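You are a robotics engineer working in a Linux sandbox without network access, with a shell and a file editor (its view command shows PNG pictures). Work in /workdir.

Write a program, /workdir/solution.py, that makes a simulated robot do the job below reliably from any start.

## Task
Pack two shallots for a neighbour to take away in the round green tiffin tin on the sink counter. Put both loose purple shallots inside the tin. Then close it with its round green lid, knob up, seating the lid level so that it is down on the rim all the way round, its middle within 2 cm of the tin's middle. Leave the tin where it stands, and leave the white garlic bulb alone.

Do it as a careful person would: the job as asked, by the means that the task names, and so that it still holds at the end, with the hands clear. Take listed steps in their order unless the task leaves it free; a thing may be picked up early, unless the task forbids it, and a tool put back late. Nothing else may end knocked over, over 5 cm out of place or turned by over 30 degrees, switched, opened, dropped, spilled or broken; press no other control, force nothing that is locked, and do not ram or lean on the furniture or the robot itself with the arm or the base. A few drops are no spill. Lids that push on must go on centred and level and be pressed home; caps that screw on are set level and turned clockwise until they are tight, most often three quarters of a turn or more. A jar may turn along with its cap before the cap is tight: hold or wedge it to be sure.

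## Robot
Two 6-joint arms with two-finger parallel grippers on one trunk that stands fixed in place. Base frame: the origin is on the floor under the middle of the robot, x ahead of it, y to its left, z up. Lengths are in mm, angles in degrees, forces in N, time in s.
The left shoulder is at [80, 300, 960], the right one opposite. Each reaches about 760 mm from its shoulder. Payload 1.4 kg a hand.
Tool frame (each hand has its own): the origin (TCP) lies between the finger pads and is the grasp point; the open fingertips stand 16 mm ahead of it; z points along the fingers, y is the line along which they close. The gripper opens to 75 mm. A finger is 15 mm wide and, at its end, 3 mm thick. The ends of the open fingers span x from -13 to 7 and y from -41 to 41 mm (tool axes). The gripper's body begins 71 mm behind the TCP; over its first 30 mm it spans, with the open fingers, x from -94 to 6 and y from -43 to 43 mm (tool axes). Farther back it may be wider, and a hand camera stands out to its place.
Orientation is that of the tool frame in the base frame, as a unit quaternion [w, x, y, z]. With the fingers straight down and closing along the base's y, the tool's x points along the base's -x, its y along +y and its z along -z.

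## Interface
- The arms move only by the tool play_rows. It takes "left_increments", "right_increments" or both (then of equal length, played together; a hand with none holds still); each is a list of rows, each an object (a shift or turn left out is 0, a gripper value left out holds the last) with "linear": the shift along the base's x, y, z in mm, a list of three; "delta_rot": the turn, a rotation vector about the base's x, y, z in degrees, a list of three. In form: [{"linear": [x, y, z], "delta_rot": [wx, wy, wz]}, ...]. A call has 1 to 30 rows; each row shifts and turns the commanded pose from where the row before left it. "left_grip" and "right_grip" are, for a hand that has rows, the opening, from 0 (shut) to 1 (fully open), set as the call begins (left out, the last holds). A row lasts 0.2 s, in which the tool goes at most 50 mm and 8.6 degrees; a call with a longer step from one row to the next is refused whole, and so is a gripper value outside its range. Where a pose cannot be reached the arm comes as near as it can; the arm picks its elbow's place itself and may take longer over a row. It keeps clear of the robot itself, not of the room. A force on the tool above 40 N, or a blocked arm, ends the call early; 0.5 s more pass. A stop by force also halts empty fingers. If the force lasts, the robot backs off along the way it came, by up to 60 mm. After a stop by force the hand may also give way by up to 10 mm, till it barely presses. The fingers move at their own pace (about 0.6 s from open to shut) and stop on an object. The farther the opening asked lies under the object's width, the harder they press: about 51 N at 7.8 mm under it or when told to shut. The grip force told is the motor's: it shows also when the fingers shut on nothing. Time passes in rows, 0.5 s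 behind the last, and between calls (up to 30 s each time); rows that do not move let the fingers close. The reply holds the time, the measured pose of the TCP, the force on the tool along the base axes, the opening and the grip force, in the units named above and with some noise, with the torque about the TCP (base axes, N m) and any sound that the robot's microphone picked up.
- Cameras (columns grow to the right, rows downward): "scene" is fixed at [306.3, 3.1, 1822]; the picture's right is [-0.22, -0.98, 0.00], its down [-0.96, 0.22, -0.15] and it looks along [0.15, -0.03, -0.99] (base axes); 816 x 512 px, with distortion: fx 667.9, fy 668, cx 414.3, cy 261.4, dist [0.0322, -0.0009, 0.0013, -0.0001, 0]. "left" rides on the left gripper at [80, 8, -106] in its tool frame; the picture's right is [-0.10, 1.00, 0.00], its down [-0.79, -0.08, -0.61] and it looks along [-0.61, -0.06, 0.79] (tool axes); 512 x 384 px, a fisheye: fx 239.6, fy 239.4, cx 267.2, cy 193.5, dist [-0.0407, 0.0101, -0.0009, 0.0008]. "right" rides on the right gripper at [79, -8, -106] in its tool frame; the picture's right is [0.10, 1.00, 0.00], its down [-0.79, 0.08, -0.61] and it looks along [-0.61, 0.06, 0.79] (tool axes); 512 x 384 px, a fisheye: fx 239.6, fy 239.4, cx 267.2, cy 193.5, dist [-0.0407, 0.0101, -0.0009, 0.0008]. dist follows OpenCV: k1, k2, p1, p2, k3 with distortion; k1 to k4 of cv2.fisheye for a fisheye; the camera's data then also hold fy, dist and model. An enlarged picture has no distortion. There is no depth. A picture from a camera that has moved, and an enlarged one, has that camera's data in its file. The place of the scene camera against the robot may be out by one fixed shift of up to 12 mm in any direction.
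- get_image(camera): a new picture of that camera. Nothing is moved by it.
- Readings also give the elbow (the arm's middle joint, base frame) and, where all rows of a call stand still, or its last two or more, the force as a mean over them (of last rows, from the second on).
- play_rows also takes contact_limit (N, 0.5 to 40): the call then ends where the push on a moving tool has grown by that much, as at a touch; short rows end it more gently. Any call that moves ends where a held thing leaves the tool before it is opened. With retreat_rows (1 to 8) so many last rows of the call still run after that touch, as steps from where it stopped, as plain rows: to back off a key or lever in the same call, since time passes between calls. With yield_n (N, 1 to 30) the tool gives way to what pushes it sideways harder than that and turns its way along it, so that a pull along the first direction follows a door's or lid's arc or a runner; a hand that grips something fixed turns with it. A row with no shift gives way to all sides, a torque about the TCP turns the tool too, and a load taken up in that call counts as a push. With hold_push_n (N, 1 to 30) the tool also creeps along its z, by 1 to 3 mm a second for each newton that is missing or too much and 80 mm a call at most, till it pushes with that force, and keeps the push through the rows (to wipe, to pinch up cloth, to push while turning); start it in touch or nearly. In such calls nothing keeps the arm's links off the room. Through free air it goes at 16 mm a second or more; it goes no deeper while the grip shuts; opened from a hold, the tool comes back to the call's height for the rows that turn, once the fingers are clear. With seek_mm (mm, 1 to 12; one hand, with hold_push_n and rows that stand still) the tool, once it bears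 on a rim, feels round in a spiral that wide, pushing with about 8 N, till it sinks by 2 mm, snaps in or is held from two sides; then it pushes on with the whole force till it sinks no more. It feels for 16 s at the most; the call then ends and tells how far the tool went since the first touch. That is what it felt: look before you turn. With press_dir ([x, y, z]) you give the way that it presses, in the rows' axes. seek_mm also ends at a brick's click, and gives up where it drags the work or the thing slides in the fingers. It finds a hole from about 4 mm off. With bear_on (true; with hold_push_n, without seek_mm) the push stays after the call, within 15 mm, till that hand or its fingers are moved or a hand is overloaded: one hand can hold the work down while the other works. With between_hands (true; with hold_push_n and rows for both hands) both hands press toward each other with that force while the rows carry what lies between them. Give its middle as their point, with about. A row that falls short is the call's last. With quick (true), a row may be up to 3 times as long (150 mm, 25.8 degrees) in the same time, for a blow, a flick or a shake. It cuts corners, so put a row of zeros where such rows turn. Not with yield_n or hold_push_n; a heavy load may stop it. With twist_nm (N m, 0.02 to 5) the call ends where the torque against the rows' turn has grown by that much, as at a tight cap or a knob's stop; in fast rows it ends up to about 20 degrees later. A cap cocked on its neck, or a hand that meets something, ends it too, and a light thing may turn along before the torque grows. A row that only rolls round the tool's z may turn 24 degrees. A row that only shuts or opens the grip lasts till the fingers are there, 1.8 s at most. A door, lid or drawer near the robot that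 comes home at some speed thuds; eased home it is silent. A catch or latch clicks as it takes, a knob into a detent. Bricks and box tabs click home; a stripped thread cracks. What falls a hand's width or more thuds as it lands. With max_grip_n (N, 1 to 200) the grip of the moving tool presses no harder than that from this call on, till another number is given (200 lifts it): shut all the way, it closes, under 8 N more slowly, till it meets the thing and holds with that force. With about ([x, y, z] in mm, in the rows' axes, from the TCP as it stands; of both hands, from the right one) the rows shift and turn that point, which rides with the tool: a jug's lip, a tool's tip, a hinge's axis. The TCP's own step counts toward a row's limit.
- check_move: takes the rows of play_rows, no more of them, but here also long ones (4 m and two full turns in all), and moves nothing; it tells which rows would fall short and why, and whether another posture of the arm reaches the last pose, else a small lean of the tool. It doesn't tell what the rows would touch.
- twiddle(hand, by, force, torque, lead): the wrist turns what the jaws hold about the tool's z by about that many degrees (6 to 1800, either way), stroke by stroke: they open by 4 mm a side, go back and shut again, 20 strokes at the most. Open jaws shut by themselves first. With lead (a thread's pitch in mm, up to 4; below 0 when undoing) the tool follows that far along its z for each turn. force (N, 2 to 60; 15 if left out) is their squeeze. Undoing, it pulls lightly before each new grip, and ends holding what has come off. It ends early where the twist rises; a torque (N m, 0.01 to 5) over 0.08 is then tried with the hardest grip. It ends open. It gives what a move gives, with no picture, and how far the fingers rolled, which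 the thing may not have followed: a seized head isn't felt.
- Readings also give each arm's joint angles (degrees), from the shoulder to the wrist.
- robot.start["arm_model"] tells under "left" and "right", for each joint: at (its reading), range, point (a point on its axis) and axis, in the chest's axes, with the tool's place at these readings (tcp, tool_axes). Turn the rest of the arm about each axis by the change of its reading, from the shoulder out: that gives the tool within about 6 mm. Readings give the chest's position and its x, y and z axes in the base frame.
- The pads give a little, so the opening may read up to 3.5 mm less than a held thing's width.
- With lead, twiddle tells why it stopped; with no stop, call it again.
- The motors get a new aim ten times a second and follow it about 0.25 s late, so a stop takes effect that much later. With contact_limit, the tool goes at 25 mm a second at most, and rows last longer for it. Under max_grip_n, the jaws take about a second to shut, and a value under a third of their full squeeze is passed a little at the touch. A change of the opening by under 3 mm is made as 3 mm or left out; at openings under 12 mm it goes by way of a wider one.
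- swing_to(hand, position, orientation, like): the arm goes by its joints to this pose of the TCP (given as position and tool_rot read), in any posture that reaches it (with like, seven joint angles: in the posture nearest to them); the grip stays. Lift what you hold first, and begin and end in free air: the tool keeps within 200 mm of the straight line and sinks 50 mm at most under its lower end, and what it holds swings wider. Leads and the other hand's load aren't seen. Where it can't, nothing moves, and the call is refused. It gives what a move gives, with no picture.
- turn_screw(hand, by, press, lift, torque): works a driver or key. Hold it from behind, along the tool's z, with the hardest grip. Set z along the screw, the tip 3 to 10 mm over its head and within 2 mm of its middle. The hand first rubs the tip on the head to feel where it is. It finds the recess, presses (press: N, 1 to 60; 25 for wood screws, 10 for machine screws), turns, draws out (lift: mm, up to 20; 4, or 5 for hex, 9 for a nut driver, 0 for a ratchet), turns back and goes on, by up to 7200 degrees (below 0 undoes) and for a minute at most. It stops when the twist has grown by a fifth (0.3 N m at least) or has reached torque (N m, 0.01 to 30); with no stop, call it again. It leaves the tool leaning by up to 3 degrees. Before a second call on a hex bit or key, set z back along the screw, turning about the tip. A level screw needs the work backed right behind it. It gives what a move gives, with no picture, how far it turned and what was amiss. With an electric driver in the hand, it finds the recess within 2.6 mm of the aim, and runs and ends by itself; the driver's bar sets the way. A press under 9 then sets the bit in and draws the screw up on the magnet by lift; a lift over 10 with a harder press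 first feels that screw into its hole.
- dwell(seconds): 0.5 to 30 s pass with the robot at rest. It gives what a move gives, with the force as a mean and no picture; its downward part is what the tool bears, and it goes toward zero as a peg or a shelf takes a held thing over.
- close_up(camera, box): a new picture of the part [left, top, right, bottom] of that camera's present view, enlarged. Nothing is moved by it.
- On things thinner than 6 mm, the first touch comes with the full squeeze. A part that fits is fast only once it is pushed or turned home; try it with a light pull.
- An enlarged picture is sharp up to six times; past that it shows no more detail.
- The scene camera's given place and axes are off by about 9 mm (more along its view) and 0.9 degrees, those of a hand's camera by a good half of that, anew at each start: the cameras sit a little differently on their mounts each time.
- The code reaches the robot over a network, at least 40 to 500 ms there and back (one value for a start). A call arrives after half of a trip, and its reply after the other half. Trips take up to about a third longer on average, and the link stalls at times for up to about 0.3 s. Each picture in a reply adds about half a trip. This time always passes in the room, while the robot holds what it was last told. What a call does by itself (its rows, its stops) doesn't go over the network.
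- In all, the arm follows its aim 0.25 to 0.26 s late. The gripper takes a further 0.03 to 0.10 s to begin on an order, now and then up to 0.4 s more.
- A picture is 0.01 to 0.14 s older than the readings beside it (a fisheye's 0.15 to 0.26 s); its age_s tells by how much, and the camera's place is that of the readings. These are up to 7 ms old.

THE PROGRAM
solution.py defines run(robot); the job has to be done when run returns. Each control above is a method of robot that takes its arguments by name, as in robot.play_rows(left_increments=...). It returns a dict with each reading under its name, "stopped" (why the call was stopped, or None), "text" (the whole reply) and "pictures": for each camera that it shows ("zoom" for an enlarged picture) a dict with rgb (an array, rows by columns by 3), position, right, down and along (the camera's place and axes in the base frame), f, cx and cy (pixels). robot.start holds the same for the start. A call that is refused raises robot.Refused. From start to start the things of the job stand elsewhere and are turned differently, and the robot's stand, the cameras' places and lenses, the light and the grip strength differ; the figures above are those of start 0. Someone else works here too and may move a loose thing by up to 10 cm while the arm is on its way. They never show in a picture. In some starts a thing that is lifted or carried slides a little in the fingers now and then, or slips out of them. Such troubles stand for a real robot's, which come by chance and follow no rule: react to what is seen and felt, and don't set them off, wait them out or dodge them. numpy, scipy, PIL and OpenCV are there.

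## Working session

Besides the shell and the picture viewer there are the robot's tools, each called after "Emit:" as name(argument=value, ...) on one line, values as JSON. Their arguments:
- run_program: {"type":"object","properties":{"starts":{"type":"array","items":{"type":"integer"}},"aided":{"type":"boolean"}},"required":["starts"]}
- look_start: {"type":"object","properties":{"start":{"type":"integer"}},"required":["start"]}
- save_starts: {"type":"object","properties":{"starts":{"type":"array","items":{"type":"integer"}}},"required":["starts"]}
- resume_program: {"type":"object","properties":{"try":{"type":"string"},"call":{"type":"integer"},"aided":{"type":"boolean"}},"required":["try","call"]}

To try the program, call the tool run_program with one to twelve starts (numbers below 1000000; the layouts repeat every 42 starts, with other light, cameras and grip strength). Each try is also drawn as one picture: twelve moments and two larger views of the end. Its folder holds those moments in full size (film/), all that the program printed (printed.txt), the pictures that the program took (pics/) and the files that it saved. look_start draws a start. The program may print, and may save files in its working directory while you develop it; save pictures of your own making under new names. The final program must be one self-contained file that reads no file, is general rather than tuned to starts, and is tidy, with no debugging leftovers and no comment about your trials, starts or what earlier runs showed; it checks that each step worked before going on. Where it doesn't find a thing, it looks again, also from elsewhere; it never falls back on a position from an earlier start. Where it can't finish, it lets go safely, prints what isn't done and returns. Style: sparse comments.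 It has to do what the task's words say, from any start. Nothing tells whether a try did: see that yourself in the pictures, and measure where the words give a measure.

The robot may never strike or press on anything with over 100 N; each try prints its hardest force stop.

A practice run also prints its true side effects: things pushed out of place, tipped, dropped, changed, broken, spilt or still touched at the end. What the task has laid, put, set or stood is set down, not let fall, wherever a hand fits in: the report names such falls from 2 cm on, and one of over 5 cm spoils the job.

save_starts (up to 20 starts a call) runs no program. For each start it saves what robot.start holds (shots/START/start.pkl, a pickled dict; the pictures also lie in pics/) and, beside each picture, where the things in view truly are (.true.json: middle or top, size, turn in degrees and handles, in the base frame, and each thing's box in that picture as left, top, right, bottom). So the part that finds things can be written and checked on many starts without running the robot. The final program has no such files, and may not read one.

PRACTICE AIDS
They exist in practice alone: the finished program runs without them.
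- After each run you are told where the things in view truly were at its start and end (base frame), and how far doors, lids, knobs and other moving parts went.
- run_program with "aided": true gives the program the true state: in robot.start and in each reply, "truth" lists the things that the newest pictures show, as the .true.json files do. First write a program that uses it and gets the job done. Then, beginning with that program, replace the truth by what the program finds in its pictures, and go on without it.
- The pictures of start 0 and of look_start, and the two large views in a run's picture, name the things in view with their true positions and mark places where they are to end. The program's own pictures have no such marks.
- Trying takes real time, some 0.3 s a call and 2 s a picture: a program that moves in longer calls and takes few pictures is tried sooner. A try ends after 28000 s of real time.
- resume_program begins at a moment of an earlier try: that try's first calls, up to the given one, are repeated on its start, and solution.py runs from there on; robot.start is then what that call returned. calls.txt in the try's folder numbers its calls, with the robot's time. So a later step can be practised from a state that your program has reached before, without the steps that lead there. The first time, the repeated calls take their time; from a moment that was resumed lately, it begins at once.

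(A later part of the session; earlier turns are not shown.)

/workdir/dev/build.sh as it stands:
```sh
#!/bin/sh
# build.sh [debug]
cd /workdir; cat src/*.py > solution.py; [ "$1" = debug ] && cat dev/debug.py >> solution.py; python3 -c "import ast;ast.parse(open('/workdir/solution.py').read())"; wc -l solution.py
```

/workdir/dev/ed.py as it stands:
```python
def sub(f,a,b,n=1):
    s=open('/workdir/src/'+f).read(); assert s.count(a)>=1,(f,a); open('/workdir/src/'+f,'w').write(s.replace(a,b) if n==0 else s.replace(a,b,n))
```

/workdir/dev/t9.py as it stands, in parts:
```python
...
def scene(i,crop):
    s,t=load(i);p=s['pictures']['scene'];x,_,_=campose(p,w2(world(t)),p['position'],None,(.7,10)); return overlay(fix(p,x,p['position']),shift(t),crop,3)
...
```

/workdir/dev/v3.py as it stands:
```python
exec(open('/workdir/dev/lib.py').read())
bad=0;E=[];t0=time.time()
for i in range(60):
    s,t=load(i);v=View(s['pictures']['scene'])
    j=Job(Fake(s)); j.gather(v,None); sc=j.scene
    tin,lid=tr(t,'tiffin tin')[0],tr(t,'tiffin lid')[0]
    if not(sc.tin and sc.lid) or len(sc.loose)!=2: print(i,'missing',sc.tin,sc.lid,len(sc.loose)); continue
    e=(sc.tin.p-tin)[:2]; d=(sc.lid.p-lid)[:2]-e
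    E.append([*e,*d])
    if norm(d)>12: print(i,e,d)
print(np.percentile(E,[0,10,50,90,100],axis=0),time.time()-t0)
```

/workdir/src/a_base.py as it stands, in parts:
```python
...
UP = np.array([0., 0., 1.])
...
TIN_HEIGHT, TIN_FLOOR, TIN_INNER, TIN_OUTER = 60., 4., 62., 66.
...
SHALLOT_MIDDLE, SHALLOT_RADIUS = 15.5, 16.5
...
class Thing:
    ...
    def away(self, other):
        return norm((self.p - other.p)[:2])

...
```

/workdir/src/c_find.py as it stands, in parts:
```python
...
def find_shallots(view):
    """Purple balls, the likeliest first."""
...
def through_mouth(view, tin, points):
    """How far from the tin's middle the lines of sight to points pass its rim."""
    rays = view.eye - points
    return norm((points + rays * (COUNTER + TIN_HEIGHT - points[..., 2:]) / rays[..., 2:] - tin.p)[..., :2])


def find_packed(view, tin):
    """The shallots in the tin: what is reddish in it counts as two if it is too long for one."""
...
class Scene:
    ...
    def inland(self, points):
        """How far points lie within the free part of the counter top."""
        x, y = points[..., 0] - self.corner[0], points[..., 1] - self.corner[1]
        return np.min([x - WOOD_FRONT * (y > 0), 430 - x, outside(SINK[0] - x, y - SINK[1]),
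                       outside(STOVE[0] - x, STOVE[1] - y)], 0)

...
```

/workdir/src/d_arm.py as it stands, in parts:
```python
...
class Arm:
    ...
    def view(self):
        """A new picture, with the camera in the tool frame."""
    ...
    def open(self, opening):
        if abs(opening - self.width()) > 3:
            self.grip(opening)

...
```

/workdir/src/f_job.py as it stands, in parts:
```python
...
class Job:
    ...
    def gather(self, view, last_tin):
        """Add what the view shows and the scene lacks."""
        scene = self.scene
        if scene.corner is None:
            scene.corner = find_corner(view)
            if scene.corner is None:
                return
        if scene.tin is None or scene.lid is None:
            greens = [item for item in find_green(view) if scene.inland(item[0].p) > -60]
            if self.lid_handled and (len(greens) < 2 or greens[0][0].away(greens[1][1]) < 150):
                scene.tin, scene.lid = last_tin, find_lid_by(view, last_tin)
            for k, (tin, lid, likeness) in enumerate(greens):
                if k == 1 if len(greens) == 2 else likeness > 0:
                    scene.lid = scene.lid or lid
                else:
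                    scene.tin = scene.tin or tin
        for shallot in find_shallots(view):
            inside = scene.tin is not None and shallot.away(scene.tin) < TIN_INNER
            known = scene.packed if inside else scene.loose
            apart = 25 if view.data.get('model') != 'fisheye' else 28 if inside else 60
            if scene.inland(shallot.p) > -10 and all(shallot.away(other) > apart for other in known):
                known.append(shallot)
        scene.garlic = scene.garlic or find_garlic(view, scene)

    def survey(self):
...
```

```bash
cd /workdir; cat src/a_base.py src/b_vision.py
```

```text
"""Pack two shallots into the green tiffin tin and close it with its lid. Lengths in mm, angles in degrees."""
from collections import namedtuple
from contextlib import suppress

import cv2
import numpy as np
from scipy.spatial.transform import Rotation

UP = np.array([0., 0., 1.])
COUNTER = 860.
TIN_HEIGHT, TIN_FLOOR, TIN_INNER, TIN_OUTER = 60., 4., 62., 66.
LID_RADIUS, LID_PLUG, KNOB_HEIGHT, KNOB_WIDTH = 68., 5.5, 46., 40.
SEAT = (TIN_HEIGHT - LID_PLUG) * UP
SHALLOT_MIDDLE, SHALLOT_RADIUS = 15.5, 16.5
OPEN = 75.
LOOSE_LID = [6, 6, 6, 5, 5, .1]

# Each thing as convex turned parts, given by (radius, height) profiles.
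SHAPES = {
    'tin': [[(60.2, 1.2), (65.4, 7.1), (66, 50), (65.8, 60)]],
    'lid': [[(68, 5.5), (68, 8.4), (46.5, 19.3), (5, 26.8)], [(12.9, 37.2), (19.9, 41.6), (19.9, 51.1), (10, 57.7)],
            [(59, .5), (59, 5.5)], [(10, 26), (10, 36)]],
    'shallot': [[(5.6, 1), (11.5, 5.2), (15, 13.7), (13.5, 22.2), (5.6, 32.3)]],
}
# Level circles (radius, height) where the paint turns brighter above (1) or below (-1).
CREASES = {'tin': (66., 49.8, -1), 'lid': (68., 8.4, 1)}
COLOURS = {'tin': 'green', 'lid': 'green', 'shallot': 'purple'}


def norm(v):
    return np.linalg.norm(v, axis=-1)


def unit(v):
    return v / np.maximum(norm(v), 1e-9)[..., None]


def dot(a, b):
    return np.sum(a * b, -1)


def turn(vector):
    return Rotation.from_rotvec(np.radians(vector)).as_matrix()


def turn_vector(R):
    return np.degrees(Rotation.from_matrix(R).as_rotvec())


def level(heading):
    a = np.radians(heading)
    return np.stack([np.cos(a), np.sin(a), 0 * a], -1)


def bearing(v):
    return np.degrees(np.arctan2(v[..., 1], v[..., 0]))


def tool_frame(heading, lean, roll=0.):
    """The fingers lean from straight down towards the heading, then roll about their own axis."""
    angles = np.stack(np.broadcast_arrays(heading, 180. - lean, roll), -1)
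    return Rotation.from_euler('ZYZ', angles, degrees=True).as_matrix()


class Retry(Exception):
    """A step did not work; the counter has to be looked over again."""


class Thing:
    """`p` is the middle of its foot; `doubt` is how well x, y, z, its two tilts and its size (%) are known."""

    def __init__(self, kind, p, R=None, size=1.):
        self.kind, self.p, self.R, self.size = kind, np.array(p, float), np.eye(3) if R is None else R, size
        self.doubt = [4, 4, 1, .1, .1, 5] if kind == 'shallot' else [4, 4, .1, .1, .1, .1]

    def place(self, points):
        return self.size * points @ self.R.T + self.p

    def changed(self, x):
        return Thing(self.kind, self.p + x[:3], self.R @ turn([x[3], x[4], 0]), 1 + x[5] / 100)

    def change(self, x):
        new = self.changed(x)
        self.p, self.R = new.p, new.R

    def seen_from(self, p, R):
        return Thing(self.kind, (self.p - p) @ R, R.T @ self.R, self.size)

    def away(self, other):
        return norm((self.p - other.p)[:2])

    def tilt(self):
        return np.degrees(np.arccos(np.clip(self.R[2, 2], -1, 1)))


# ---------------------------------------------------------------- pictures

def camera_pose(picture):
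    axes = np.stack([picture['right'], picture['down'], picture['along']], 1)
    return np.array(picture['position'], float), Rotation.from_matrix(axes).as_matrix()


class View:
    def __init__(self, picture, pose=None):
        self.data = picture
        self.eye, self.axes = pose or camera_pose(picture)
        self.rgb = cv2.GaussianBlur(picture['rgb'].astype(np.float32), (0, 0), .7)
        self.middle = np.array([picture['cx'], picture['cy']])
        self.circle = 1.07 * picture['f'] if picture.get('model') == 'fisheye' else np.inf
        self.rgb[norm(mesh(*map(np.arange, self.rgb.shape[:2]))[..., ::-1] - self.middle) > self.circle] = np.nan
        self.linear = cv2.GaussianBlur((picture['rgb'].astype(np.float32) / 255) ** 2.2, (0, 0), .7)
        r, g, b = np.moveaxis(np.log(self.rgb + 10), 2, 0)
        self.maps = {
            'green': np.clip((g - np.maximum(r, b)) / .3, 0, 1),
            'purple': np.clip((np.minimum(r - g, (r - g + 3 * (b - g)) / 1.5) - .08) / .35, 0, 1),
            'red': r - g,
            'light': (r + g + b) / 3,
            'warm': r - b,
            'paint': 2.5 * g,
        }
        self.hidden = []

    def project(self, points):
        c = (points - self.eye) @ self.axes
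        x, y, z, k = c[..., 0], c[..., 1], c[..., 2], self.data.get('dist')
        if self.data.get('model') == 'fisheye':
            r = np.maximum(np.hypot(x, y), 1e-9)
            t = np.arctan2(r, z)
            s = t * np.polyval([k[3], k[2], k[1], k[0], 1], np.minimum(t * t, 3)) / r
            x, y = x * s, y * s
        else:
            x, y = x / z, y / z
            if k is not None:
                r2 = x * x + y * y
                s = np.polyval([k[4], k[1], k[0], 1], r2)
                x, y = (x * s + 2 * k[2] * x * y + k[3] * (r2 + 2 * x * x),
                        y * s + 2 * k[3] * x * y + k[2] * (r2 + 2 * y * y))
        f = self.data['f']
        return self.middle + np.stack([f * x, self.data.get('fy', f) * y], -1)

    def across(self, points, tangents):
        """Pixels of points on an edge, and the edge's normals in the picture."""
        uv = self.project(points)
        d = unit(self.project(points + .5 * tangents) - uv)
        return uv, np.stack([d[..., 1], -d[..., 0]], -1)

    def holds(self, uv, margin=4):
        framed = (uv > margin) & (uv < np.array(self.rgb.shape[1::-1]) - 1 - margin)
        return framed.all(-1) & (norm(uv - self.middle) < self.circle - margin)

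    def glares(self, uv):
        return sample(self.rgb, uv[None])[0, :, 1] > 248 if len(uv) else np.zeros(0, bool)

    def from_above(self, name, grid, z):
        return sample(self.maps[name], self.project(np.dstack([grid, np.full(grid.shape[:2], z)])))


def sample(image, uv):
    uv = uv.astype(np.float32)
    return cv2.remap(image, uv[..., 0], uv[..., 1], cv2.INTER_LINEAR, borderValue=(np.nan,) * 3)


def mesh(*axes):
    return np.stack(np.meshgrid(*axes, indexing='ij'), -1)


def outline(profile, eye):
    """Silhouette points and tangents of a convex turned part seen from `eye`, in its own frame."""
    ring = level(np.arange(0, 360, 7.5))
    points = np.concatenate([r * ring + z * UP for r, z in profile])
    rays = points - eye
    w = unit(unit(rays).mean(0))
    u = unit(np.cross(w, [.3, .9, .1]))
    flat = np.stack([rays @ u, rays @ np.cross(w, u)], 1) / np.maximum(rays @ w, 1)[:, None]
    hull = cv2.convexHull(flat.astype(np.float32), returnPoints=False)[:, 0]
    hull = np.append(hull, hull[0])
    arc = np.append(0, np.cumsum(norm(np.diff(unit(rays[hull]), axis=0))))
    count = 24 + int(max(profile)[0])
    at = (np.arange(count) + .5) / count * arc[-1]
    k = np.searchsorted(arc, at) - 1
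    a, b = points[hull[k]], points[hull[k + 1]]
    return a + (b - a) * ((at - arc[k]) / (arc[k + 1] - arc[k]))[:, None], unit(b - a)


def covered(uv, polygons, margin):
    polygons = [polygon.astype(np.float32) for polygon in polygons]
    return np.array([any(cv2.pointPolygonTest(polygon, point, True) > -margin for polygon in polygons)
                     for point in uv.tolist()], bool)


def silhouettes(view, things):
    """For each thing: outline points (own frame), pixels, outward normals, and the share not hidden."""
    parts = []
    for thing in things:
        for profile in SHAPES[thing.kind]:
            points, tangents = outline(profile, (view.eye - thing.p) @ thing.R)
            uv, normals = view.across(thing.place(points), tangents @ thing.R.T)
            normals *= np.sign(np.sum(normals * (uv - uv.mean(0))))
            parts.append((thing, points, uv, normals, norm(thing.place(points.mean(0)) - view.eye)))
    result = []
    for thing in things:
        own, rows = [part for part in parts if part[0] is thing], []
        for _, points, uv, normals, distance in own:
            outer = ~covered(uv, [p[2] for p in own if p[2] is not uv], 1)
            fronts = [p[2] for p in parts
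                      if p[0] is not thing and (p[4] < distance or COLOURS[p[0].kind] == COLOURS[thing.kind])]
            free = outer & view.holds(uv)
            free[free] = ~covered(uv[free], view.hidden, 3) & ~covered((uv + 2 * normals)[free], fronts, 2)
            rows.append((points[free], uv[free], normals[free], free[outer]))
        points, uv, normals, free = (np.concatenate(column) for column in zip(*rows))
        result.append((points, uv, normals, free.mean()))
    return result


def colour_edges(view, colour, uv, normals, reach):
    """Where the colour ends along each normal, and whether it does."""
    if not len(uv):
        return uv, np.zeros(0, bool)
    step, band = .5, 6
    half = int(reach / step) + band + 2
    offsets = np.arange(-half, half + 1) * step
    at = uv[:, None] + normals[:, None] * offsets[:, None]
    values = sample(view.maps[colour], at)
    total, outside = np.cumsum(np.nan_to_num(values), 1), np.cumsum(np.isnan(values), 1)
    k = np.arange(band + 2, 2 * half - band - 1)
    drop = (total[:, k - 1] - total[:, k - 1 - band] - total[:, k + band] + total[:, k]) / band
    drop[outside[:, k + band] > outside[:, k - 1 - band]] = 0
    rows = np.arange(len(uv))
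    best = np.argmax(drop * (1 - .3 * (offsets[k] / reach) ** 2), 1)
    slope = norm(np.gradient(np.nan_to_num(sample(view.linear, at)), axis=1))
    near = np.arange(-3, 4)
    j = k[best] + near[np.argmax(slope[rows[:, None], k[best][:, None] + near] * (1 - .03 * near ** 2), 1)]
    a, b, c = slope[rows, j - 1], slope[rows, j], slope[rows, j + 1]
    offset = offsets[j] + step * np.clip((a - c) / (2 * np.minimum(a - 2 * b + c, -1e-9)), -1, 1)
    return uv + normals * offset[:, None], (drop[rows, best] > (.35 if reach > 4 else .2)) & (b > .0005)


def outline_edges(view, thing, uv, normals, reach):
    """The same for a thing. The lid's glossy top may go on beyond the end of its colour."""
    found, ok = colour_edges(view, COLOURS[thing.kind], uv, normals, reach)
    if thing.kind == 'lid':
        up = unit(view.project(thing.place(30 * UP)) - view.project(thing.p))
        ok &= (normals @ up < .3) | (dot(found - uv, normals) > -1)
    return found, ok


def crease_edges(view, thing, reach):
    """Points of a thing's crease (own frame), their normals in the picture, and where they are seen."""
    radius, height, side = CREASES[thing.kind]
    eye = (view.eye - thing.p) @ thing.R
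    out = level(bearing(eye) + np.arange(-72, 73, 3.))
    points = radius * out + height * UP
    uv, normals = view.across(thing.place(points), side * np.cross(out, UP) @ thing.R.T)
    found, ok = colour_edges(view, 'paint', uv, normals, reach)
    ok &= (dot(out, unit(eye - points)) > .2) & (sample(view.maps['green'], (found + 2 * normals)[None])[0] > .3)
    return points[ok], normals[ok], found[ok]


def rough_shift(view, things, reach):
    """The shift of the picture, in pixels, that lays the outlines best on their colours."""
    shifts = mesh(*[np.arange(-reach, reach + 1, 4.)] * 2).reshape(-1, 2)
    score = -.1 * (norm(shifts) / reach) ** 2
    for thing, (_, uv, normals, _) in zip(things, silhouettes(view, things)):
        if len(uv):
            image, at = view.maps[COLOURS[thing.kind]], shifts[:, None] + uv
            score += np.nansum(sample(image, at - 4 * normals) - sample(image, at + 4 * normals), 1) / 60
    return shifts[np.argmax(score)]


def descend(residuals, x, sigma, scale):
    """A few robust Gauss-Newton steps, with x held near zero by sigma."""
    weight = np.diag(1 / np.asarray(sigma, float) ** 2)
    r = residuals(x)
    J = np.stack([(residuals(x + .01 * e) - r) / .01 for e in np.eye(len(x))], 1)
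    for power in (1, 2, 2):
        w = (1 + (r / scale) ** 2) ** -power / (4 * scale ** 2)
        x = x - np.linalg.solve(J.T @ (J * w[:, None]) + weight, J.T @ (w * r) + weight @ x)
        r = residuals(x)
    return x, r


def fit(view, model, sigma, reaches=(16, 10, 6, 3, 3), shift=0.):
    """Fit the things of model(x) to the picture, from x = 0.

    Returns x and, for each thing, the share of its outline in view and the share of that which matched.
    """
    x = np.zeros(len(sigma))
    for reach in reaches:
        things = model(x)
        seen = silhouettes(view, things)
        found = [outline_edges(view, t, s[1] + shift, s[2], reach) for t, s in zip(things, seen)]
        edges = [(k, s[0][ok], s[2][ok], uv[ok]) for k, (s, (uv, ok)) in enumerate(zip(seen, found))]
        edges += [(k, *crease_edges(view, t, reach)) for k, t in enumerate(things)
                  if t.kind in CREASES and reach <= 10 and norm(t.p - view.eye) < 330]
        owners, points, normals, targets = zip(*edges)
        normals, targets = np.concatenate(normals), np.concatenate(targets)

        def residuals(x):
            moved = model(x)
            placed = np.concatenate([moved[k].place(p) for k, p in zip(owners, points)])
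            return dot(view.project(placed) - targets, normals)

        x, r = descend(residuals, x, sigma, max(.7, reach / 4))
        shift = 0.
    shown, matched = [], []
    good = np.split(np.abs(r) < 1.5, np.cumsum([len(p) for p in points]))
    for (_, uv, normals, share), (_, ok), hits in zip(seen, found, good):
        telling = np.sum(ok | ~view.glares(uv - 2 * normals))
        shown.append(share * telling / max(len(uv), 1))
        matched.append(hits.sum() / max(telling, 1))
    return x, shown, matched


def fit_alone(view, thing, slack=15., reaches=(16, 10, 6, 3, 3)):
    """Slide a thing over the counter till it matches; returns it and the share of its outline that did."""
    x, shown, matched = fit(view, lambda x: [Thing(thing.kind, thing.p + [*x, 0])], [slack] * 2, reaches)
    return Thing(thing.kind, thing.p + [*x, 0]), shown[0] * matched[0]


# Edges of one fully open finger, in the tool frame.
FINGER_EDGES = [
    [(6, 37.6, 10), (6, 41.1, -55)],
    [(6, 41.1, 14), (6, 43.9, -5), (6, 50.5, -25), (6, 58, -42), (6, 63, -56)],
    [(-8.7, 37.5, 12), (-29.5, 38.7, -10), (-46.8, 39.8, -30)],
    [(6, 45, -62.2), (6, 58, -62.2)],
]


def true_mount(pictures, mount):
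    """Where a hand's camera really sits, told by the open fingers in its pictures."""
    points, tangents = [], []
    for edge, count in zip(FINGER_EDGES, (10, 4, 6, 6)):
        for side in (1, -1):
            corners = np.array(edge) * [1, side, 1]
            for a, b in zip(corners, corners[1:]):
                points += list(np.linspace(a, b, 2 * count + 1)[1::2])
                tangents += [unit(b - a)] * count
    points = np.array(points)
    view = View(pictures[0], mount)
    normals = view.across(points, np.array(tangents))[1]
    slopes = [np.dstack(np.gradient(cv2.GaussianBlur(np.sqrt(p['rgb'].mean(2, dtype=np.float32) + 4), (0, 0), 1))[::-1])
              for p in pictures]

    def strength(uv, normals):
        return np.mean([np.sqrt(np.abs(np.nansum(sample(s, uv) * normals, -1))) for s in slopes], 0)

    def pixels(x):
        view.eye, view.axes = mount[0] + x[:3], turn(x[3:]) @ mount[1]
        return view.project(points)

    def score(uv):
        return np.minimum(strength(uv, normals), .8).mean(1)

    def refined(pitch):
        x = np.array([0, 0, 0, 0, pitch, 0.])
        pixels(x)
        x[:3] = shifts[np.argmax(score(view.project(points - shifts[:, None])))]
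        for reach in (4, 3, 2, 2):
            at = pixels(x)[:, None] + normals[:, None] * np.arange(-reach, reach + .1, .25)[:, None]
            edge = strength(at, normals[:, None])
            best = edge.argmax(1)
            ok = (best > 0) & (best < at.shape[1] - 1) & (edge.max(1) > .25)
            targets = at[np.arange(len(at)), best]
            x, _ = descend(lambda x: np.sum((pixels(x) - targets) * normals, 1)[ok], x, [7] * 3 + [1.2] * 3, 1.)
        return x

    shifts = mesh(*[np.arange(-20, 20.1, 1.6)] * 3).reshape(-1, 3)
    shifts = shifts[norm(shifts) < 21]
    x = max((refined(pitch) for pitch in (-1., 0., 1.)), key=lambda x: score(pixels(x)[None])[0])
    return mount[0] + x[:3], turn(x[3:]) @ mount[1]
```

```bash
cd /workdir; cat src/d_arm.py src/e_plan.py
```

```text
# ---------------------------------------------------------------- arms

UPPER_ARM, FOREARM, WRIST, HAND_LENGTH, HAND_OFFSET = 264., np.hypot(245, 60), 74., 166.3, 44.
BEND = np.degrees(np.arctan2(60, 245))
# Joints: heading, shoulder, elbow, wrist pitch, wrist yaw, roll.
LOWEST = np.array([-100., -70., BEND + 9, -86., -84., -115.])
HIGHEST = np.array([100., 115., 172., 86., 84., 115.])
LINK_RADII = (36, 40, 48, 48)
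FRICTION = np.array([.15, .7, .6, .28, .28, .33])
LID_SAG = np.array([0, .25, .35, .55, 0, 0])


def raised(flat, angle):
    a = np.radians(angle)[..., None]
    return np.cos(a) * flat + np.sin(a) * UP


def finger_points():
    """Points all over the shut fingers, the two fingers by turns."""
    rows = []
    for z in (16, 10, 4, -3, -10, -17, -24, -31, -38, -45, -52, -60):
        back = np.interp(-z, [-16, 0, 15, 33, 45], [-12, -23, -38, -61, -95])
        inner = .054 * (17 - z)
        outer = inner + np.interp(-z, [-16, 5, 25, 42, 56], [3.5, 5.5, 11, 17.5, 22])
        for x, y in ((6, inner), (6, outer), (back, inner), (back, outer), ((6 + back) / 2, outer if z < 0 else inner)):
            rows += [(x, y, z), (x, -y, z)]
    return np.array(rows)


FINGERS = finger_points()
# The rest of the left hand and its camera, as spheres: x, y, z, radius.
BODY = np.array([(x, y, -69, 10) for x in (-2, -86) for y in np.linspace(-36, 36, 5)]
                + [(-44, 0, -100, 34), (-44, 0, -130, 34), (-85, 0, -85, 24)]
                + [(x, .1 * x, -110, 9) for x in np.linspace(-10, 70, 8)] + [(88, 8.8, -116.5, 18)])


def crowding(gap, wanted):
    return np.maximum(1 - gap / wanted, 0) ** 2


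def minimise(cost, low, high, seed=None, count=1200):
    """Random search that narrows in on its best samples."""
    rng = np.random.default_rng(0)
    low, high = np.array(low, float), np.array(high, float)
    x = rng.uniform(low, high, (count, len(low)))
    if seed is not None:
        x[:20] = seed
    for spread in (.2, .14, .1, .07, .05, .03, .02, .01):
        best = x[np.argsort(cost(x))[:20]]
        x = best[rng.integers(20, size=count // 4)]
        x = np.vstack([best, np.clip(x + spread * (high - low) * rng.normal(size=x.shape), low, high)])
    return x[np.argmin(cost(x))]


class Arm:
    """Poses are in the frame of the scene; `shift` and `twist` tell how far the hand is from its readings."""

    def __init__(self, robot, name):
        self.robot, self.name, self.side = robot, name, 1 if name == 'left' else -1
        self.reply = robot.start
        self.base = np.array(robot.start['chest position']) + [60, 300 * self.side, 0]
        self.aim, self.aim_lost = self.reading(), False
        self.lead = np.stack([-FRICTION, FRICTION])
        self.rising, self.sag = np.zeros(6, int), 0
        self.shift, self.twist, self.looked_from = np.zeros(3), np.zeros(3), None
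        self.approach, self.carry, self.misses = None, None, 0
        eye, axes = camera_pose(robot.start['pictures'][name])
        self.given_mount = self.mount = (eye - self.aim[0]) @ self.aim[1], self.aim[1].T @ axes
        self.body = BODY * [1, self.side, 1, 1]
        self.home = self.inverse(self.base + 280 * level(35 * self.side) + 50 * UP, tool_frame(35 * self.side, 25))[0]

    def forward(self, q):
        """Tool pose as the motors would read it, and spheres along the wrist and forearm."""
        heading, shoulder, elbow, pitch, yaw, roll = np.moveaxis(q, -1, 0)
        out, slope = level(heading), shoulder + elbow - 90
        at_elbow = self.base + 20 * out + UPPER_ARM * raised(out, 90 - shoulder)
        at_wrist = at_elbow + FOREARM * raised(out, BEND - slope)
        at_hand = at_wrist + WRIST * raised(out, -slope - pitch)
        R = tool_frame(heading, 90 - slope - pitch) @ Rotation.from_euler(
            'XZ', np.stack([-yaw, roll], -1), degrees=True).as_matrix()
        links = [at_hand, at_hand + 45 * raised(out, 90 - slope - pitch), at_wrist, .75 * at_wrist + .25 * at_elbow]
        return at_hand + HAND_LENGTH * R[..., 2] + HAND_OFFSET * R[..., 0], R, np.stack(links, -2)

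    def inverse(self, p, R):
        """Joints for a read pose, and what is to spare in reach (mm) or joint range."""
        at_hand = p - HAND_LENGTH * R[..., 2] - HAND_OFFSET * R[..., 0] - self.base
        heading = bearing(at_hand)
        out, z = level(heading), R[..., 2]
        yaw = np.degrees(np.arcsin(np.clip(dot(z, level(heading + 90)), -1, 1)))
        dip = np.degrees(np.arctan2(-z[..., 2], dot(z, out)))
        under = -raised(out, 90 - dip)
        roll = np.degrees(np.arctan2(dot(R[..., 0], np.cross(z, under)), dot(R[..., 0], under)))
        at_wrist = at_hand - WRIST * raised(out, -dip) - 20 * out
        span = norm(at_wrist)
        inner = np.clip((UPPER_ARM ** 2 + span ** 2 - FOREARM ** 2) / (2 * UPPER_ARM * span), -1, 1)
        rise = np.degrees(np.arctan2(at_wrist[..., 2], dot(at_wrist, out)) + np.arccos(inner))
        fore = at_wrist - UPPER_ARM * raised(out, rise)
        slope = BEND - np.degrees(np.arctan2(fore[..., 2], dot(fore, out)))
        q = np.stack([heading, 90 - rise, slope + rise, dip - slope, yaw, roll], -1)
        room = np.minimum(np.delete(q - LOWEST, 2, -1).min(-1), (HIGHEST - q).min(-1))
        return np.clip(q, LOWEST, HIGHEST), np.minimum(UPPER_ARM + FOREARM - 2 - span, 2 * room)

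    def joints_for(self, p, R):
        return self.inverse(p - self.shift, R @ turn(-self.twist))

    def true(self, p, R):
        return p + self.shift, R @ turn(self.twist)

    def reading(self):
        R = Rotation.from_quat(np.roll(self.reply[self.name + '_tool_rot'], -1)).as_matrix()
        return np.array(self.reply[self.name + '_position'], float), R

    def pose(self):
        return self.true(*self.reading())

    def strayed(self):
        """How far the hand has gone and turned since it last looked."""
        p, R = self.reading()
        return norm(p - self.looked_from[0]) + 4 * norm(turn_vector(R @ self.looked_from[1].T))

    def joints(self):
        return self.inverse(*self.reading())[0]

    def width(self):
        return self.reply[self.name + '_grip_width']

    def fingers(self, opening):
        return FINGERS + np.multiply.outer(opening / 2, np.sign(FINGERS) * [0, 1, 0])

    def risk(self, scene, q, opening, load=None, target=None, wanted=18.):
        """For rows of joints: a cost that grows as the arm nears things, and its least gap."""
        p, R, links = self.forward(q)
        p, R = self.true(p, R)

        def nearest(points, radii, target=None):
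            floor, gaps = scene.gaps(points.astype(np.float32), target)
            return (floor - radii).min(1), np.array([(gap - radii).min(1) for gap in gaps])

        def placed(points):
            return p[:, None] + points @ R.swapaxes(1, 2)

        tips, gaps = nearest(placed(self.fingers(opening)), 0, target)
        spheres = np.hstack([placed(self.body[:, :3]), links + self.shift])
        floor, others = nearest(spheres, [*self.body[:, 3], *LINK_RADII])
        floor, gaps = np.minimum(floor, tips + 4.5), np.minimum(gaps, others)
        if load is not None:
            gaps = np.minimum(gaps, nearest(placed(load[:, :3]), load[:, 3], target)[1])
        return 10 * crowding(gaps, wanted).sum(0) + 6 * crowding(floor, wanted / 3), np.minimum(gaps.min(0), floor)

    def picture(self):
        return self.robot.get_image(camera=self.name)['pictures'][self.name]

    def view(self):
        """A new picture, with the camera in the tool frame."""
        view = View(self.picture(), self.mount)
        fingers = self.fingers(np.array(self.width()))
        screens = [fingers[::2], fingers[1::2]]
        if self.carry and self.carry.kind == 'shallot':
            screens.append(self.carry.plan.held + 25 * unit(mesh(*[[-1., 0, 1]] * 3).reshape(-1, 3)))
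        view.hidden = [cv2.convexHull(view.project(points).astype(np.float32))[:, 0] for points in screens]
        return view

    def view_of_scene(self):
        view, (p, R) = self.view(), self.pose()
        view.eye, view.axes = p + R @ view.eye, R @ view.axes
        return view

    def play(self, rows, **options):
        for k in range(0, len(rows), 30):
            self.reply = self.robot.play_rows(**{self.name + '_increments': rows[k:k + 30]}, **options)
            if self.reply['stopped'] or 'out of reach' in self.reply['text']:
                self.aim, self.aim_lost = self.reading(), True
                raise Retry(f"the {self.name} arm stopped: {self.reply['stopped'] or 'out of reach'}")

    def grip(self, opening, force=None):
        options = {} if force is None else {'max_grip_n': force}
        self.play([{}] * (4 if opening else 8), **{self.name + '_grip': opening / OPEN}, **options)

    def open(self, opening):
        if abs(opening - self.width()) > 3:
            self.grip(opening)

    def follow(self, path, step):
        """Run along a dense path of joints, aiming ahead of each joint by its friction."""
        p, R, _ = self.forward(path)
        turned = norm(turn_vector(R[1:] @ R[:-1].swapaxes(1, 2)))
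        effort = np.append(0, np.cumsum(np.maximum(norm(np.diff(p, axis=0)) / step, turned / 5.5) + 1e-6))
        t = np.linspace(0, 1, int(1.4 * effort[-1]) + 3)[1:]
        rows, passed = [], path[0]
        for at in effort[-1] * t * t * (3 - 2 * t):
            q = np.array([np.interp(at, effort, column) for column in path.T])
            moved = np.abs(q - passed) > .06
            self.rising = np.where(moved, q > passed, self.rising)
            passed = np.where(moved, q, passed)
            self.order = np.clip(q + self.lead[self.rising, range(6)] - self.sag, LOWEST - 1, HIGHEST + 1)
            p, R, _ = self.forward(self.order)
            shift, spin = p - self.aim[0], turn_vector(R @ self.aim[1].T)
            n = int(max(norm(shift) / 49, norm(spin) / 8.4)) + 1
            rows += [{'linear': (shift / n).tolist(), 'delta_rot': (spin / n).tolist()}] * n
            self.aim = p, R
        self.play(rows + [{}])

    def glide(self, p, R, step=12., within=None):
        """Go in a straight line; with `within`, then creep on till the readings are that close."""
        for _ in range(4 if within else 1):
            p0, R0 = self.pose()
            t = np.linspace(0, 1, 30)[:, None]
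            path = self.joints_for(p0 + t * (p - p0), turn(t * turn_vector(R @ R0.T)) @ R0)[0]
            self.follow(path, step)
            if within:
                worked = np.flatnonzero(np.abs(path[-1] - path[0]) > .08)
                lag = np.clip(self.order + self.sag - self.joints(), -2.5 * FRICTION, 2.5 * FRICTION)
                self.lead[self.rising[worked], worked] = lag[worked]
                if norm((self.pose()[0] - p) * [1, 1, .6]) < within:
                    break

    def travel(self, scene, goal, load=None, step=30.):
        """Go by the joints to a goal, by a detour where the direct way comes near things."""
        start, opening = self.joints(), np.array(max(self.width(), 30.))

        def via(x):
            p, R, _ = self.forward(start + (goal - start) * x[:, [0, 1, 1, 1, 1, 1]])
            return self.inverse(p + x[:, 2:3] * UP - x[:, 3:4] * level(bearing(p - self.base)), R)[0]

        def paths(x, count):
            t, middle = np.linspace(0, 1, count)[:, None, None], via(x)
            return np.concatenate([start + t * (middle - start), (middle + t * (goal - middle))[1:]])

        def risks(q):
            return self.risk(scene, q.reshape(-1, 6), opening, load, wanted=30.)[0].reshape(q.shape[:2])

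        def cost(x):
            q = paths(x, 9)
            risk = risks(q)
            strides = norm(np.diff(self.forward(q.reshape(-1, 6))[0].reshape(*q.shape[:2], 3), axis=0))
            return np.sum((strides + 5) * (1 + risk[1:] + risk[:-1]), 0) + 60 * norm(x[:, :2] - .5) + .3 * x[:, 2]

        x = np.array([.5, .5, 0, 0])
        if scene.corner is not None and risks(paths(x[None], 12)).max() > .3:
            x = minimise(cost, [0, 0, 0, 0], [1, 1, 120, 140], x, 160)
        self.follow(paths(x[None], 40)[:, 0], step)

    def back_out(self):
        """Leave by the way of the present approach."""
        plan = self.approach
        if plan is not None:
            if self.pose()[0][2] < plan.near[2] - 5:
                self.glide(plan.near, plan.R)
            self.glide(plan.top, plan.R, 15)
            self.approach = None

    def park(self, scene):
        if norm(self.joints() - self.home) > 4:
            self.travel(scene, self.home)
        if self.aim_lost:
            p, R, _ = self.forward(self.home)
            quaternion = np.roll(Rotation.from_matrix(R).as_quat(), 1)
            with suppress(self.robot.Refused):
                self.reply = self.robot.swing_to(hand=self.name, position=p.tolist(), orientation=quaternion.tolist(),
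                                                 like=self.reply[self.name + '_joint angles'])
                self.aim, self.aim_lost = (p, R), False


# ---------------------------------------------------------------- choosing how to hold the hand

class Approach:
    """The hand comes from `top` to `near` to `end`, all with turn R. `held` is the thing in the tool frame."""

    def __init__(self, arm, x, end, near, top, R, opening, held, cost, gap):
        self.arm, self.x, self.end, self.near, self.top, self.R = arm, x, end, near, top, R
        self.opening, self.held, self.cost, self.gap = float(opening), held, float(cost), float(gap)

    def start(self):
        return self.arm.joints_for(self.top, self.R)[0]


def choose(arm, scene, layout, low, high, rise, load=None, target=None, like=None):
    """The best approach among layout(x) = (point, R, held, opening, dislike), if possible close to `like`.

    Two more variables draw the top of the approach back and aside.
    """
    low, high = np.append(low, [0, -60]), np.append(high, [80, 60])

    def weigh(x):
        point, R, held, opening, cost = layout(x)
        end = point - (R @ held[..., None])[..., 0]
        heading = bearing(end - arm.base)
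        way = rise * UP - x[:, -2:-1] * level(heading)
        near, top = end + .45 * way, end + way + x[:, -1:] * level(heading + 90)
        risks, gaps, spares = [], [], []
        for p in (end, end + .12 * way, end + .27 * way, near, (near + top) / 2, top):
            q, spare = arm.joints_for(p, R)
            risk, gap = arm.risk(scene, q, opening, load, target)
            risks.append(risk), gaps.append(gap), spares.append(spare)
        spare = np.min(spares, 0)
        cost = cost + (np.max(risks, 0) + .5 * risks[-1] + 4 * crowding(spare, 10.) + 5 * np.maximum(1 - spare, 0)
                       + (norm(x[:, -2:]) / 80) ** 2)
        if target is not scene.tin:
            sight = np.linspace(near + R @ arm.mount[0], point, 12)[:9]
            cost += np.clip(1 - np.min(scene.gaps(sight)[1], (0, 1)) / 5, 0, 2)
        gap = np.minimum(np.min(gaps, 0), 3 * spare)
        return end, near, top, R, opening, np.broadcast_to(held, end.shape), cost, gap

    def total(x):
        return weigh(x)[6] + (0 if like is None else 10 * norm((x - like.x) / np.maximum(high - low, 1)))

    x = minimise(total, low, high, None if like is None else like.x, 1400 if like is None else 400)
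    return Approach(arm, x, *(np.array(v[0]) for v in weigh(x[None])))


def posture(arm, point, x):
    """x starts with heading (from straight out), lean and roll."""
    R = tool_frame(bearing(point - arm.base) + x[:, 0], x[:, 1], x[:, 2])
    return R, .7 * (x[:, 0] / 40) ** 2 + .5 * ((x[:, 1] - 25) / 35) ** 2 + (x[:, 2] / 35) ** 2


def plan_shallot_pick(arm, scene, shallot, like=None):
    def layout(x):
        point = shallot.p + SHALLOT_MIDDLE * UP
        R, dislike = posture(arm, point, x)
        held = np.array([-3., 0, 5]) + x[:, 3:4] * [7, 0, 8]
        return point, R, held, x[:, 4], dislike + 8 * x[:, 3] ** 2

    return choose(arm, scene, layout, [-60, -10, -70, 0, 46], [60, 62, 70, 1, OPEN], 80., target=shallot, like=like)


def shallot_load(held):
    return np.array([[*held, SHALLOT_RADIUS - 4]])


def plan_shallot_drop(arm, scene, held, foot, spread, like=None):
    """Set a held shallot down within `spread` of `foot`, near the edge of that to leave room."""
    def layout(x):
        point = foot + SHALLOT_RADIUS * UP + x[:, 3:6] * [spread, spread, 1]
        R, dislike = posture(arm, point, x)
        off = norm(x[:, 3:5])
        dislike += 2 * (x[:, 5] / 10) ** 2 + 100 * np.maximum(off - 1, 0)
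        dislike += 0 if scene.packed else 4 * crowding(off, .9)
        return point, R, held, np.full(len(x), 46.), dislike

    return choose(arm, scene, layout, [-55, -10, -40, -1, -1, 0], [55, 62, 40, 1, 1, 13], 80.,
                  shallot_load(held), scene.tin, like)


def plan_lid_pick(arm, scene, lid, leans, like=None, target=None):
    def layout(x):
        point = lid.place(KNOB_HEIGHT * UP)
        R, dislike = posture(arm, point, x)
        askew = turn(np.degrees(np.cross(UP, lid.R[:, 2])))
        return point, askew @ R, np.array([-5., 0, 1]), np.full(len(x), OPEN), dislike

    return choose(arm, scene, layout, [-55, leans[0], 0], [55, leans[1], 0], 70., target=target or lid, like=like)


def plan_lid_drop(arm, scene, lid, foot, like=None):
    """Set down, level, a lid that is given in the tool frame."""
    up = lid.R[:, 2]
    ahead = unit(np.cross([0, 1, 0], up))
    flat = np.stack([ahead, np.cross(up, ahead), up])

    def layout(x):
        R = turn(np.outer(bearing(foot - arm.base) + x[:, 0], UP)) @ flat
        return foot, R, lid.p, np.full(len(x), OPEN), .7 * (x[:, 0] / 40) ** 2

    return choose(arm, scene, layout, [-55], [55], 50., like=like)


def lid_load(lid):
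    rim = np.vstack([62 * level(np.arange(0, 360, 22.5)), [0, 0, 0]]) + LID_PLUG * UP
    return np.column_stack([lid.place(rim), np.full(len(rim), 6.)])


def free_spot(scene, arms, radius):
    """A place on the counter with room all round, as near as may be to both arms."""
    points = np.dstack([GRID, np.full(GRID.shape[:2], COUNTER + 8)])[::4, ::4].reshape(-1, 3)
    from_tin = norm((points - scene.tin.p)[:, :2]) - TIN_OUTER
    room = np.min([scene.inland(points) + 15, *scene.gaps(points)[1], from_tin], 0)
    far = np.max([norm(points - arm.base) for arm in arms], 0)
    return points[np.argmax(np.minimum(room - radius, 30) + .2 * np.minimum(room - radius, 60) - .15 * far)] - 8 * UP
```

```bash
cd /workdir; python3 - <<'E'
exec(open('/workdir/dev/ed.py').read())
sub('f_job.py','''        if scene.tin is None or scene.lid is None:
            greens''','''        if scene.tin is None or scene.lid is None:
            greens''')
sub('f_job.py','''                else:
                    scene.tin = scene.tin or tin
        for shallot in find_shallots(view):
            inside = scene.tin is not None and shallot.away(scene.tin) < TIN_INNER
            known = scene.packed if inside else scene.loose
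            apart = 25 if view.data.get('model') != 'fisheye' else 28 if inside else 60
            if scene.inland(shallot.p) > -10 and all(shallot.away(other) > apart for other in known):
                known.append(shallot)
''','''                elif scene.tin is None:
                    scene.tin, scene.packed = tin, [] if self.lid_handled else find_packed(view, tin)
        apart = 60 if view.data.get('model') == 'fisheye' else 25
        for shallot in find_shallots(view):
            in_tin = scene.tin and through_mouth(view, scene.tin, shallot.p + SHALLOT_MIDDLE * UP) < TIN_INNER
            if not in_tin and scene.inland(shallot.p) > -10 and all(shallot.away(s) > apart for s in scene.loose):
                scene.loose.append(shallot)
        if scene.tin:
            scene.loose = [shallot for shallot in scene.loose if shallot.away(scene.tin) > TIN_OUTER + 4]
''')
E
python3 dev/v3.py; cat dev/debug.py
```

```text
[[-21.3  -24.43  -6.27  -5.71]
 [ -8.16  -8.11  -1.57  -3.31]
 [  3.7    2.05   0.84   1.12]
 [ 14.42  13.03   3.48   5.13]
 [ 32.31  28.24   6.    10.3 ]] 27.688387870788574


# ---- dev logging
import pickle, time, traceback
np.set_printoptions(suppress=True, linewidth=220, precision=1)
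_LOG = open('dbg.txt', 'w'); _N = [0]; _LAST = {}; _SAVE = []
def _log(*a):
    print(*[round(float(v), 1) if isinstance(v, (float, np.floating)) else v for v in a], file=_LOG, flush=True)
def _wrap(cls, name, after, before=None):
    f = getattr(cls, name) if cls else globals()[name]
    def g(*a, **k):
        if before: before(*a, **k)
        try: r = f(*a, **k)
        except Retry as e:
            _log('   !!', name, e); after(e, *a, **k); raise
        after(r, *a, **k); return r
    if cls: setattr(cls, name, g)
    else: globals()[name] = g
def _fit(r, view, model, sigma, *a, **k): _LAST.setdefault('fits', []).append((view, model(r[0]), r, sigma))
_wrap(None, 'fit', _fit)
def _draw(view, things, name):
    k = 2 if view.rgb.shape[1] < 600 else 1
    o = cv2.resize((255 * (view.data['rgb'] / 255.) ** .7).astype(np.uint8), None, fx=k, fy=k, interpolation=cv2.INTER_CUBIC)
    for t, (_, uv, n, _) in zip(things, silhouettes(view, things)):
        at, ok = colour_edges(view, COLOURS[t.kind], uv, n, 3)
        for u, a, g in zip(uv, at, ok):
            cv2.circle(o, tuple(((u + .5) * k).astype(int).tolist()), 1, (255, 255, 0) if g and norm(a - u) < 1.5 else (255, 0, 0), -1)
    for f in view.hidden: cv2.polylines(o, [((f + .5) * k).astype(np.int32)], True, (0, 200, 255), 1)
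    _N[0] += 1; cv2.imwrite(f'v{_N[0]:02d}_{name}.jpg', o[..., ::-1]); return _N[0]
def _truth(rep):
    return [(t['name'][-7:], t['centre'], t.get('tilt')) for t in rep.get('truth', []) if 'centre' in t and t['name'][:4] in ('shal', 'tiff', 'garl')]
def _look(r, job, arm, needed=None, held=None):
    view, things, (x, shown, matched), sigma = _LAST['fits'][-1]
    n = _draw(view, things, arm.name)
    _log(f'look v{n}', arm.name, 'dx', x[:3], 'dr', x[3:6], 'z', np.abs(x / sigma).max(), '-> shift', arm.shift, 'twist', arm.twist,
         ' '.join(f'{t.kind}:{s:.2f}/{m:.2f}' for t, s, m in zip(things, shown, matched)), 'th', x[6:].reshape(-1, 6)[:, :2].round(1).tolist() if len(x) > 6 else '')
    if held is not None:
        p, R = arm.pose(); l = Thing('lid', p + R @ held.p, R @ held.R)
        _log('   held', held.p, 'moved', _LAST['fits'][0][2][0], 'lid-tin', l.p - job.scene.tin.p, 'tilt', l.tilt(), 'gap', rim_gap(l, job.scene.tin))
    elif job.lid_handled and job.scene.lid is not None: l = job.scene.lid; _log('   LID-tin', l.p - job.scene.tin.p, 'tilt', l.tilt(), 'gap', rim_gap(l, job.scene.tin))
    if _truth(_LAST['rep']): _log('   truth', _truth(_LAST['rep']))
def _match0(job, arm, view, things, held=None):
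    if job.lid_handled:
        _SAVE.append(dict(pic=view.data, mount=arm.mount, hidden=view.hidden, reading=arm.reading(), shift=arm.shift, twist=arm.twist, looked=arm.looked_from, side=arm.name,
                          things=[(t.kind, t.p.copy(), t.R.copy(), t.doubt) for t in things], held=None if held is None else (held.p.copy(), held.R.copy()), truth=_LAST['rep'].get('truth'), n=_N[0] + 1))
_wrap(Job, 'match', lambda *a, **k: None, _match0)
_wrap(Job, 'look', _look, lambda *a, **k: _LAST.update(fits=[]))
def _gather(r, job, view, *a):
    s = job.scene; n = _draw(view, s.landmarks(), 'gather')
    _log(f'gather v{n} corner', s.corner, *[(t.kind, t.p.round().astype(int).tolist()) for t in s.landmarks() + [s.garlic] if t], 'packed', [t.p[:2].round().tolist() for t in s.packed])
    if _truth(_LAST['rep']): _log('   truth', _truth(_LAST['rep']))
_wrap(Job, 'gather', _gather)
def _choose(r, arm, *a, **k): _log('  plan', arm.name, 'cost', r.cost, 'gap', r.gap, r.x, 'end', r.end)
_wrap(None, 'choose', _choose)
def _glide(r, arm, p, R, *a, **k):
    q, S = arm.pose(); _log('  glide t', arm.reply['t'], 'to', p, 'err', q - p, turn_vector(S @ R.T), 'F', arm.reply[arm.name + '_wrist_force'], 'w', arm.width(), k.get('within', ''), 'calls', _LAST['calls'])
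_MOVES = []
_wrap(Arm, 'follow', lambda r, arm, path, step: _MOVES.append(dict(arm=arm.name, path=path[::max(1, len(path) // 10)], goal=path[-1], step=step, order=arm.order, rising=arm.rising.copy(), sag=arm.sag, q=arm.joints(), carry=arm.carry and arm.carry.kind, t=arm.reply['t'])))
_wrap(Arm, 'glide', _glide, lambda *a, **k: _LAST.update(calls=0))
def _travel(r, arm, scene, goal, *a, **k): _log('  travel', arm.name, 't', arm.reply['t'], 'at', arm.pose()[0], 'dq', arm.joints() - goal, 'w', arm.width())
_wrap(Arm, 'travel', _travel)
_wrap(Arm, 'grip', lambda r, arm, *a, **k: _log('  grip', a, 'w', arm.width(), arm.reply[arm.name + '_grip_force'], 'at', arm.pose()[0], 'F', arm.reply[arm.name + '_wrist_force']))
_wrap(None, 'true_mount', lambda r, p, m: _log('mount', r[0] - m[0], turn_vector(r[1] @ m[1].T)))
for _n in ('fill', 'close', 'clear_hands'): _wrap(Job, _n, lambda r, *a, _n=_n: _log('==', _n, r) if _n != 'clear_hands' else None)
class _Spy:
    def __init__(s, r): s.r, s.start, s.Refused = r, r.start, r.Refused
    def __getattr__(s, n):
        def f(**k):
            t0 = time.time(); rep = getattr(s.r, n)(**k); _LAST['calls'] = _LAST.get('calls', 0) + 1
            if rep.get('pictures'): _LAST['rep'] = rep
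            _LAST['real'] = _LAST.get('real', 0) + time.time() - t0
            extra = [l for l in rep['text'].split('\n') if not l.startswith(('t:', 'left_', 'right_', 'chest')) and 'joints allow' not in l]
            if extra and n != 'get_image': _log('    text', ' | '.join(extra)[:400])
            return rep
        return f
_run = run
def run(robot):
    t0 = time.time()
    try: _run(_Spy(robot))
    except Exception:
        _log(traceback.format_exc()); print(traceback.format_exc()[-500:])
    _log('real', time.time() - t0, 'in calls', _LAST['real'], 'cpu', time.process_time())

    pickle.dump(_SAVE, open('looks.pkl', 'wb'))
    pickle.dump(_MOVES, open('moves.pkl', 'wb'))
```

```bash
cd /workdir; sh dev/build.sh debug; awk 'length>120' src/*.py | head
```

```text
1404 solution.py
```

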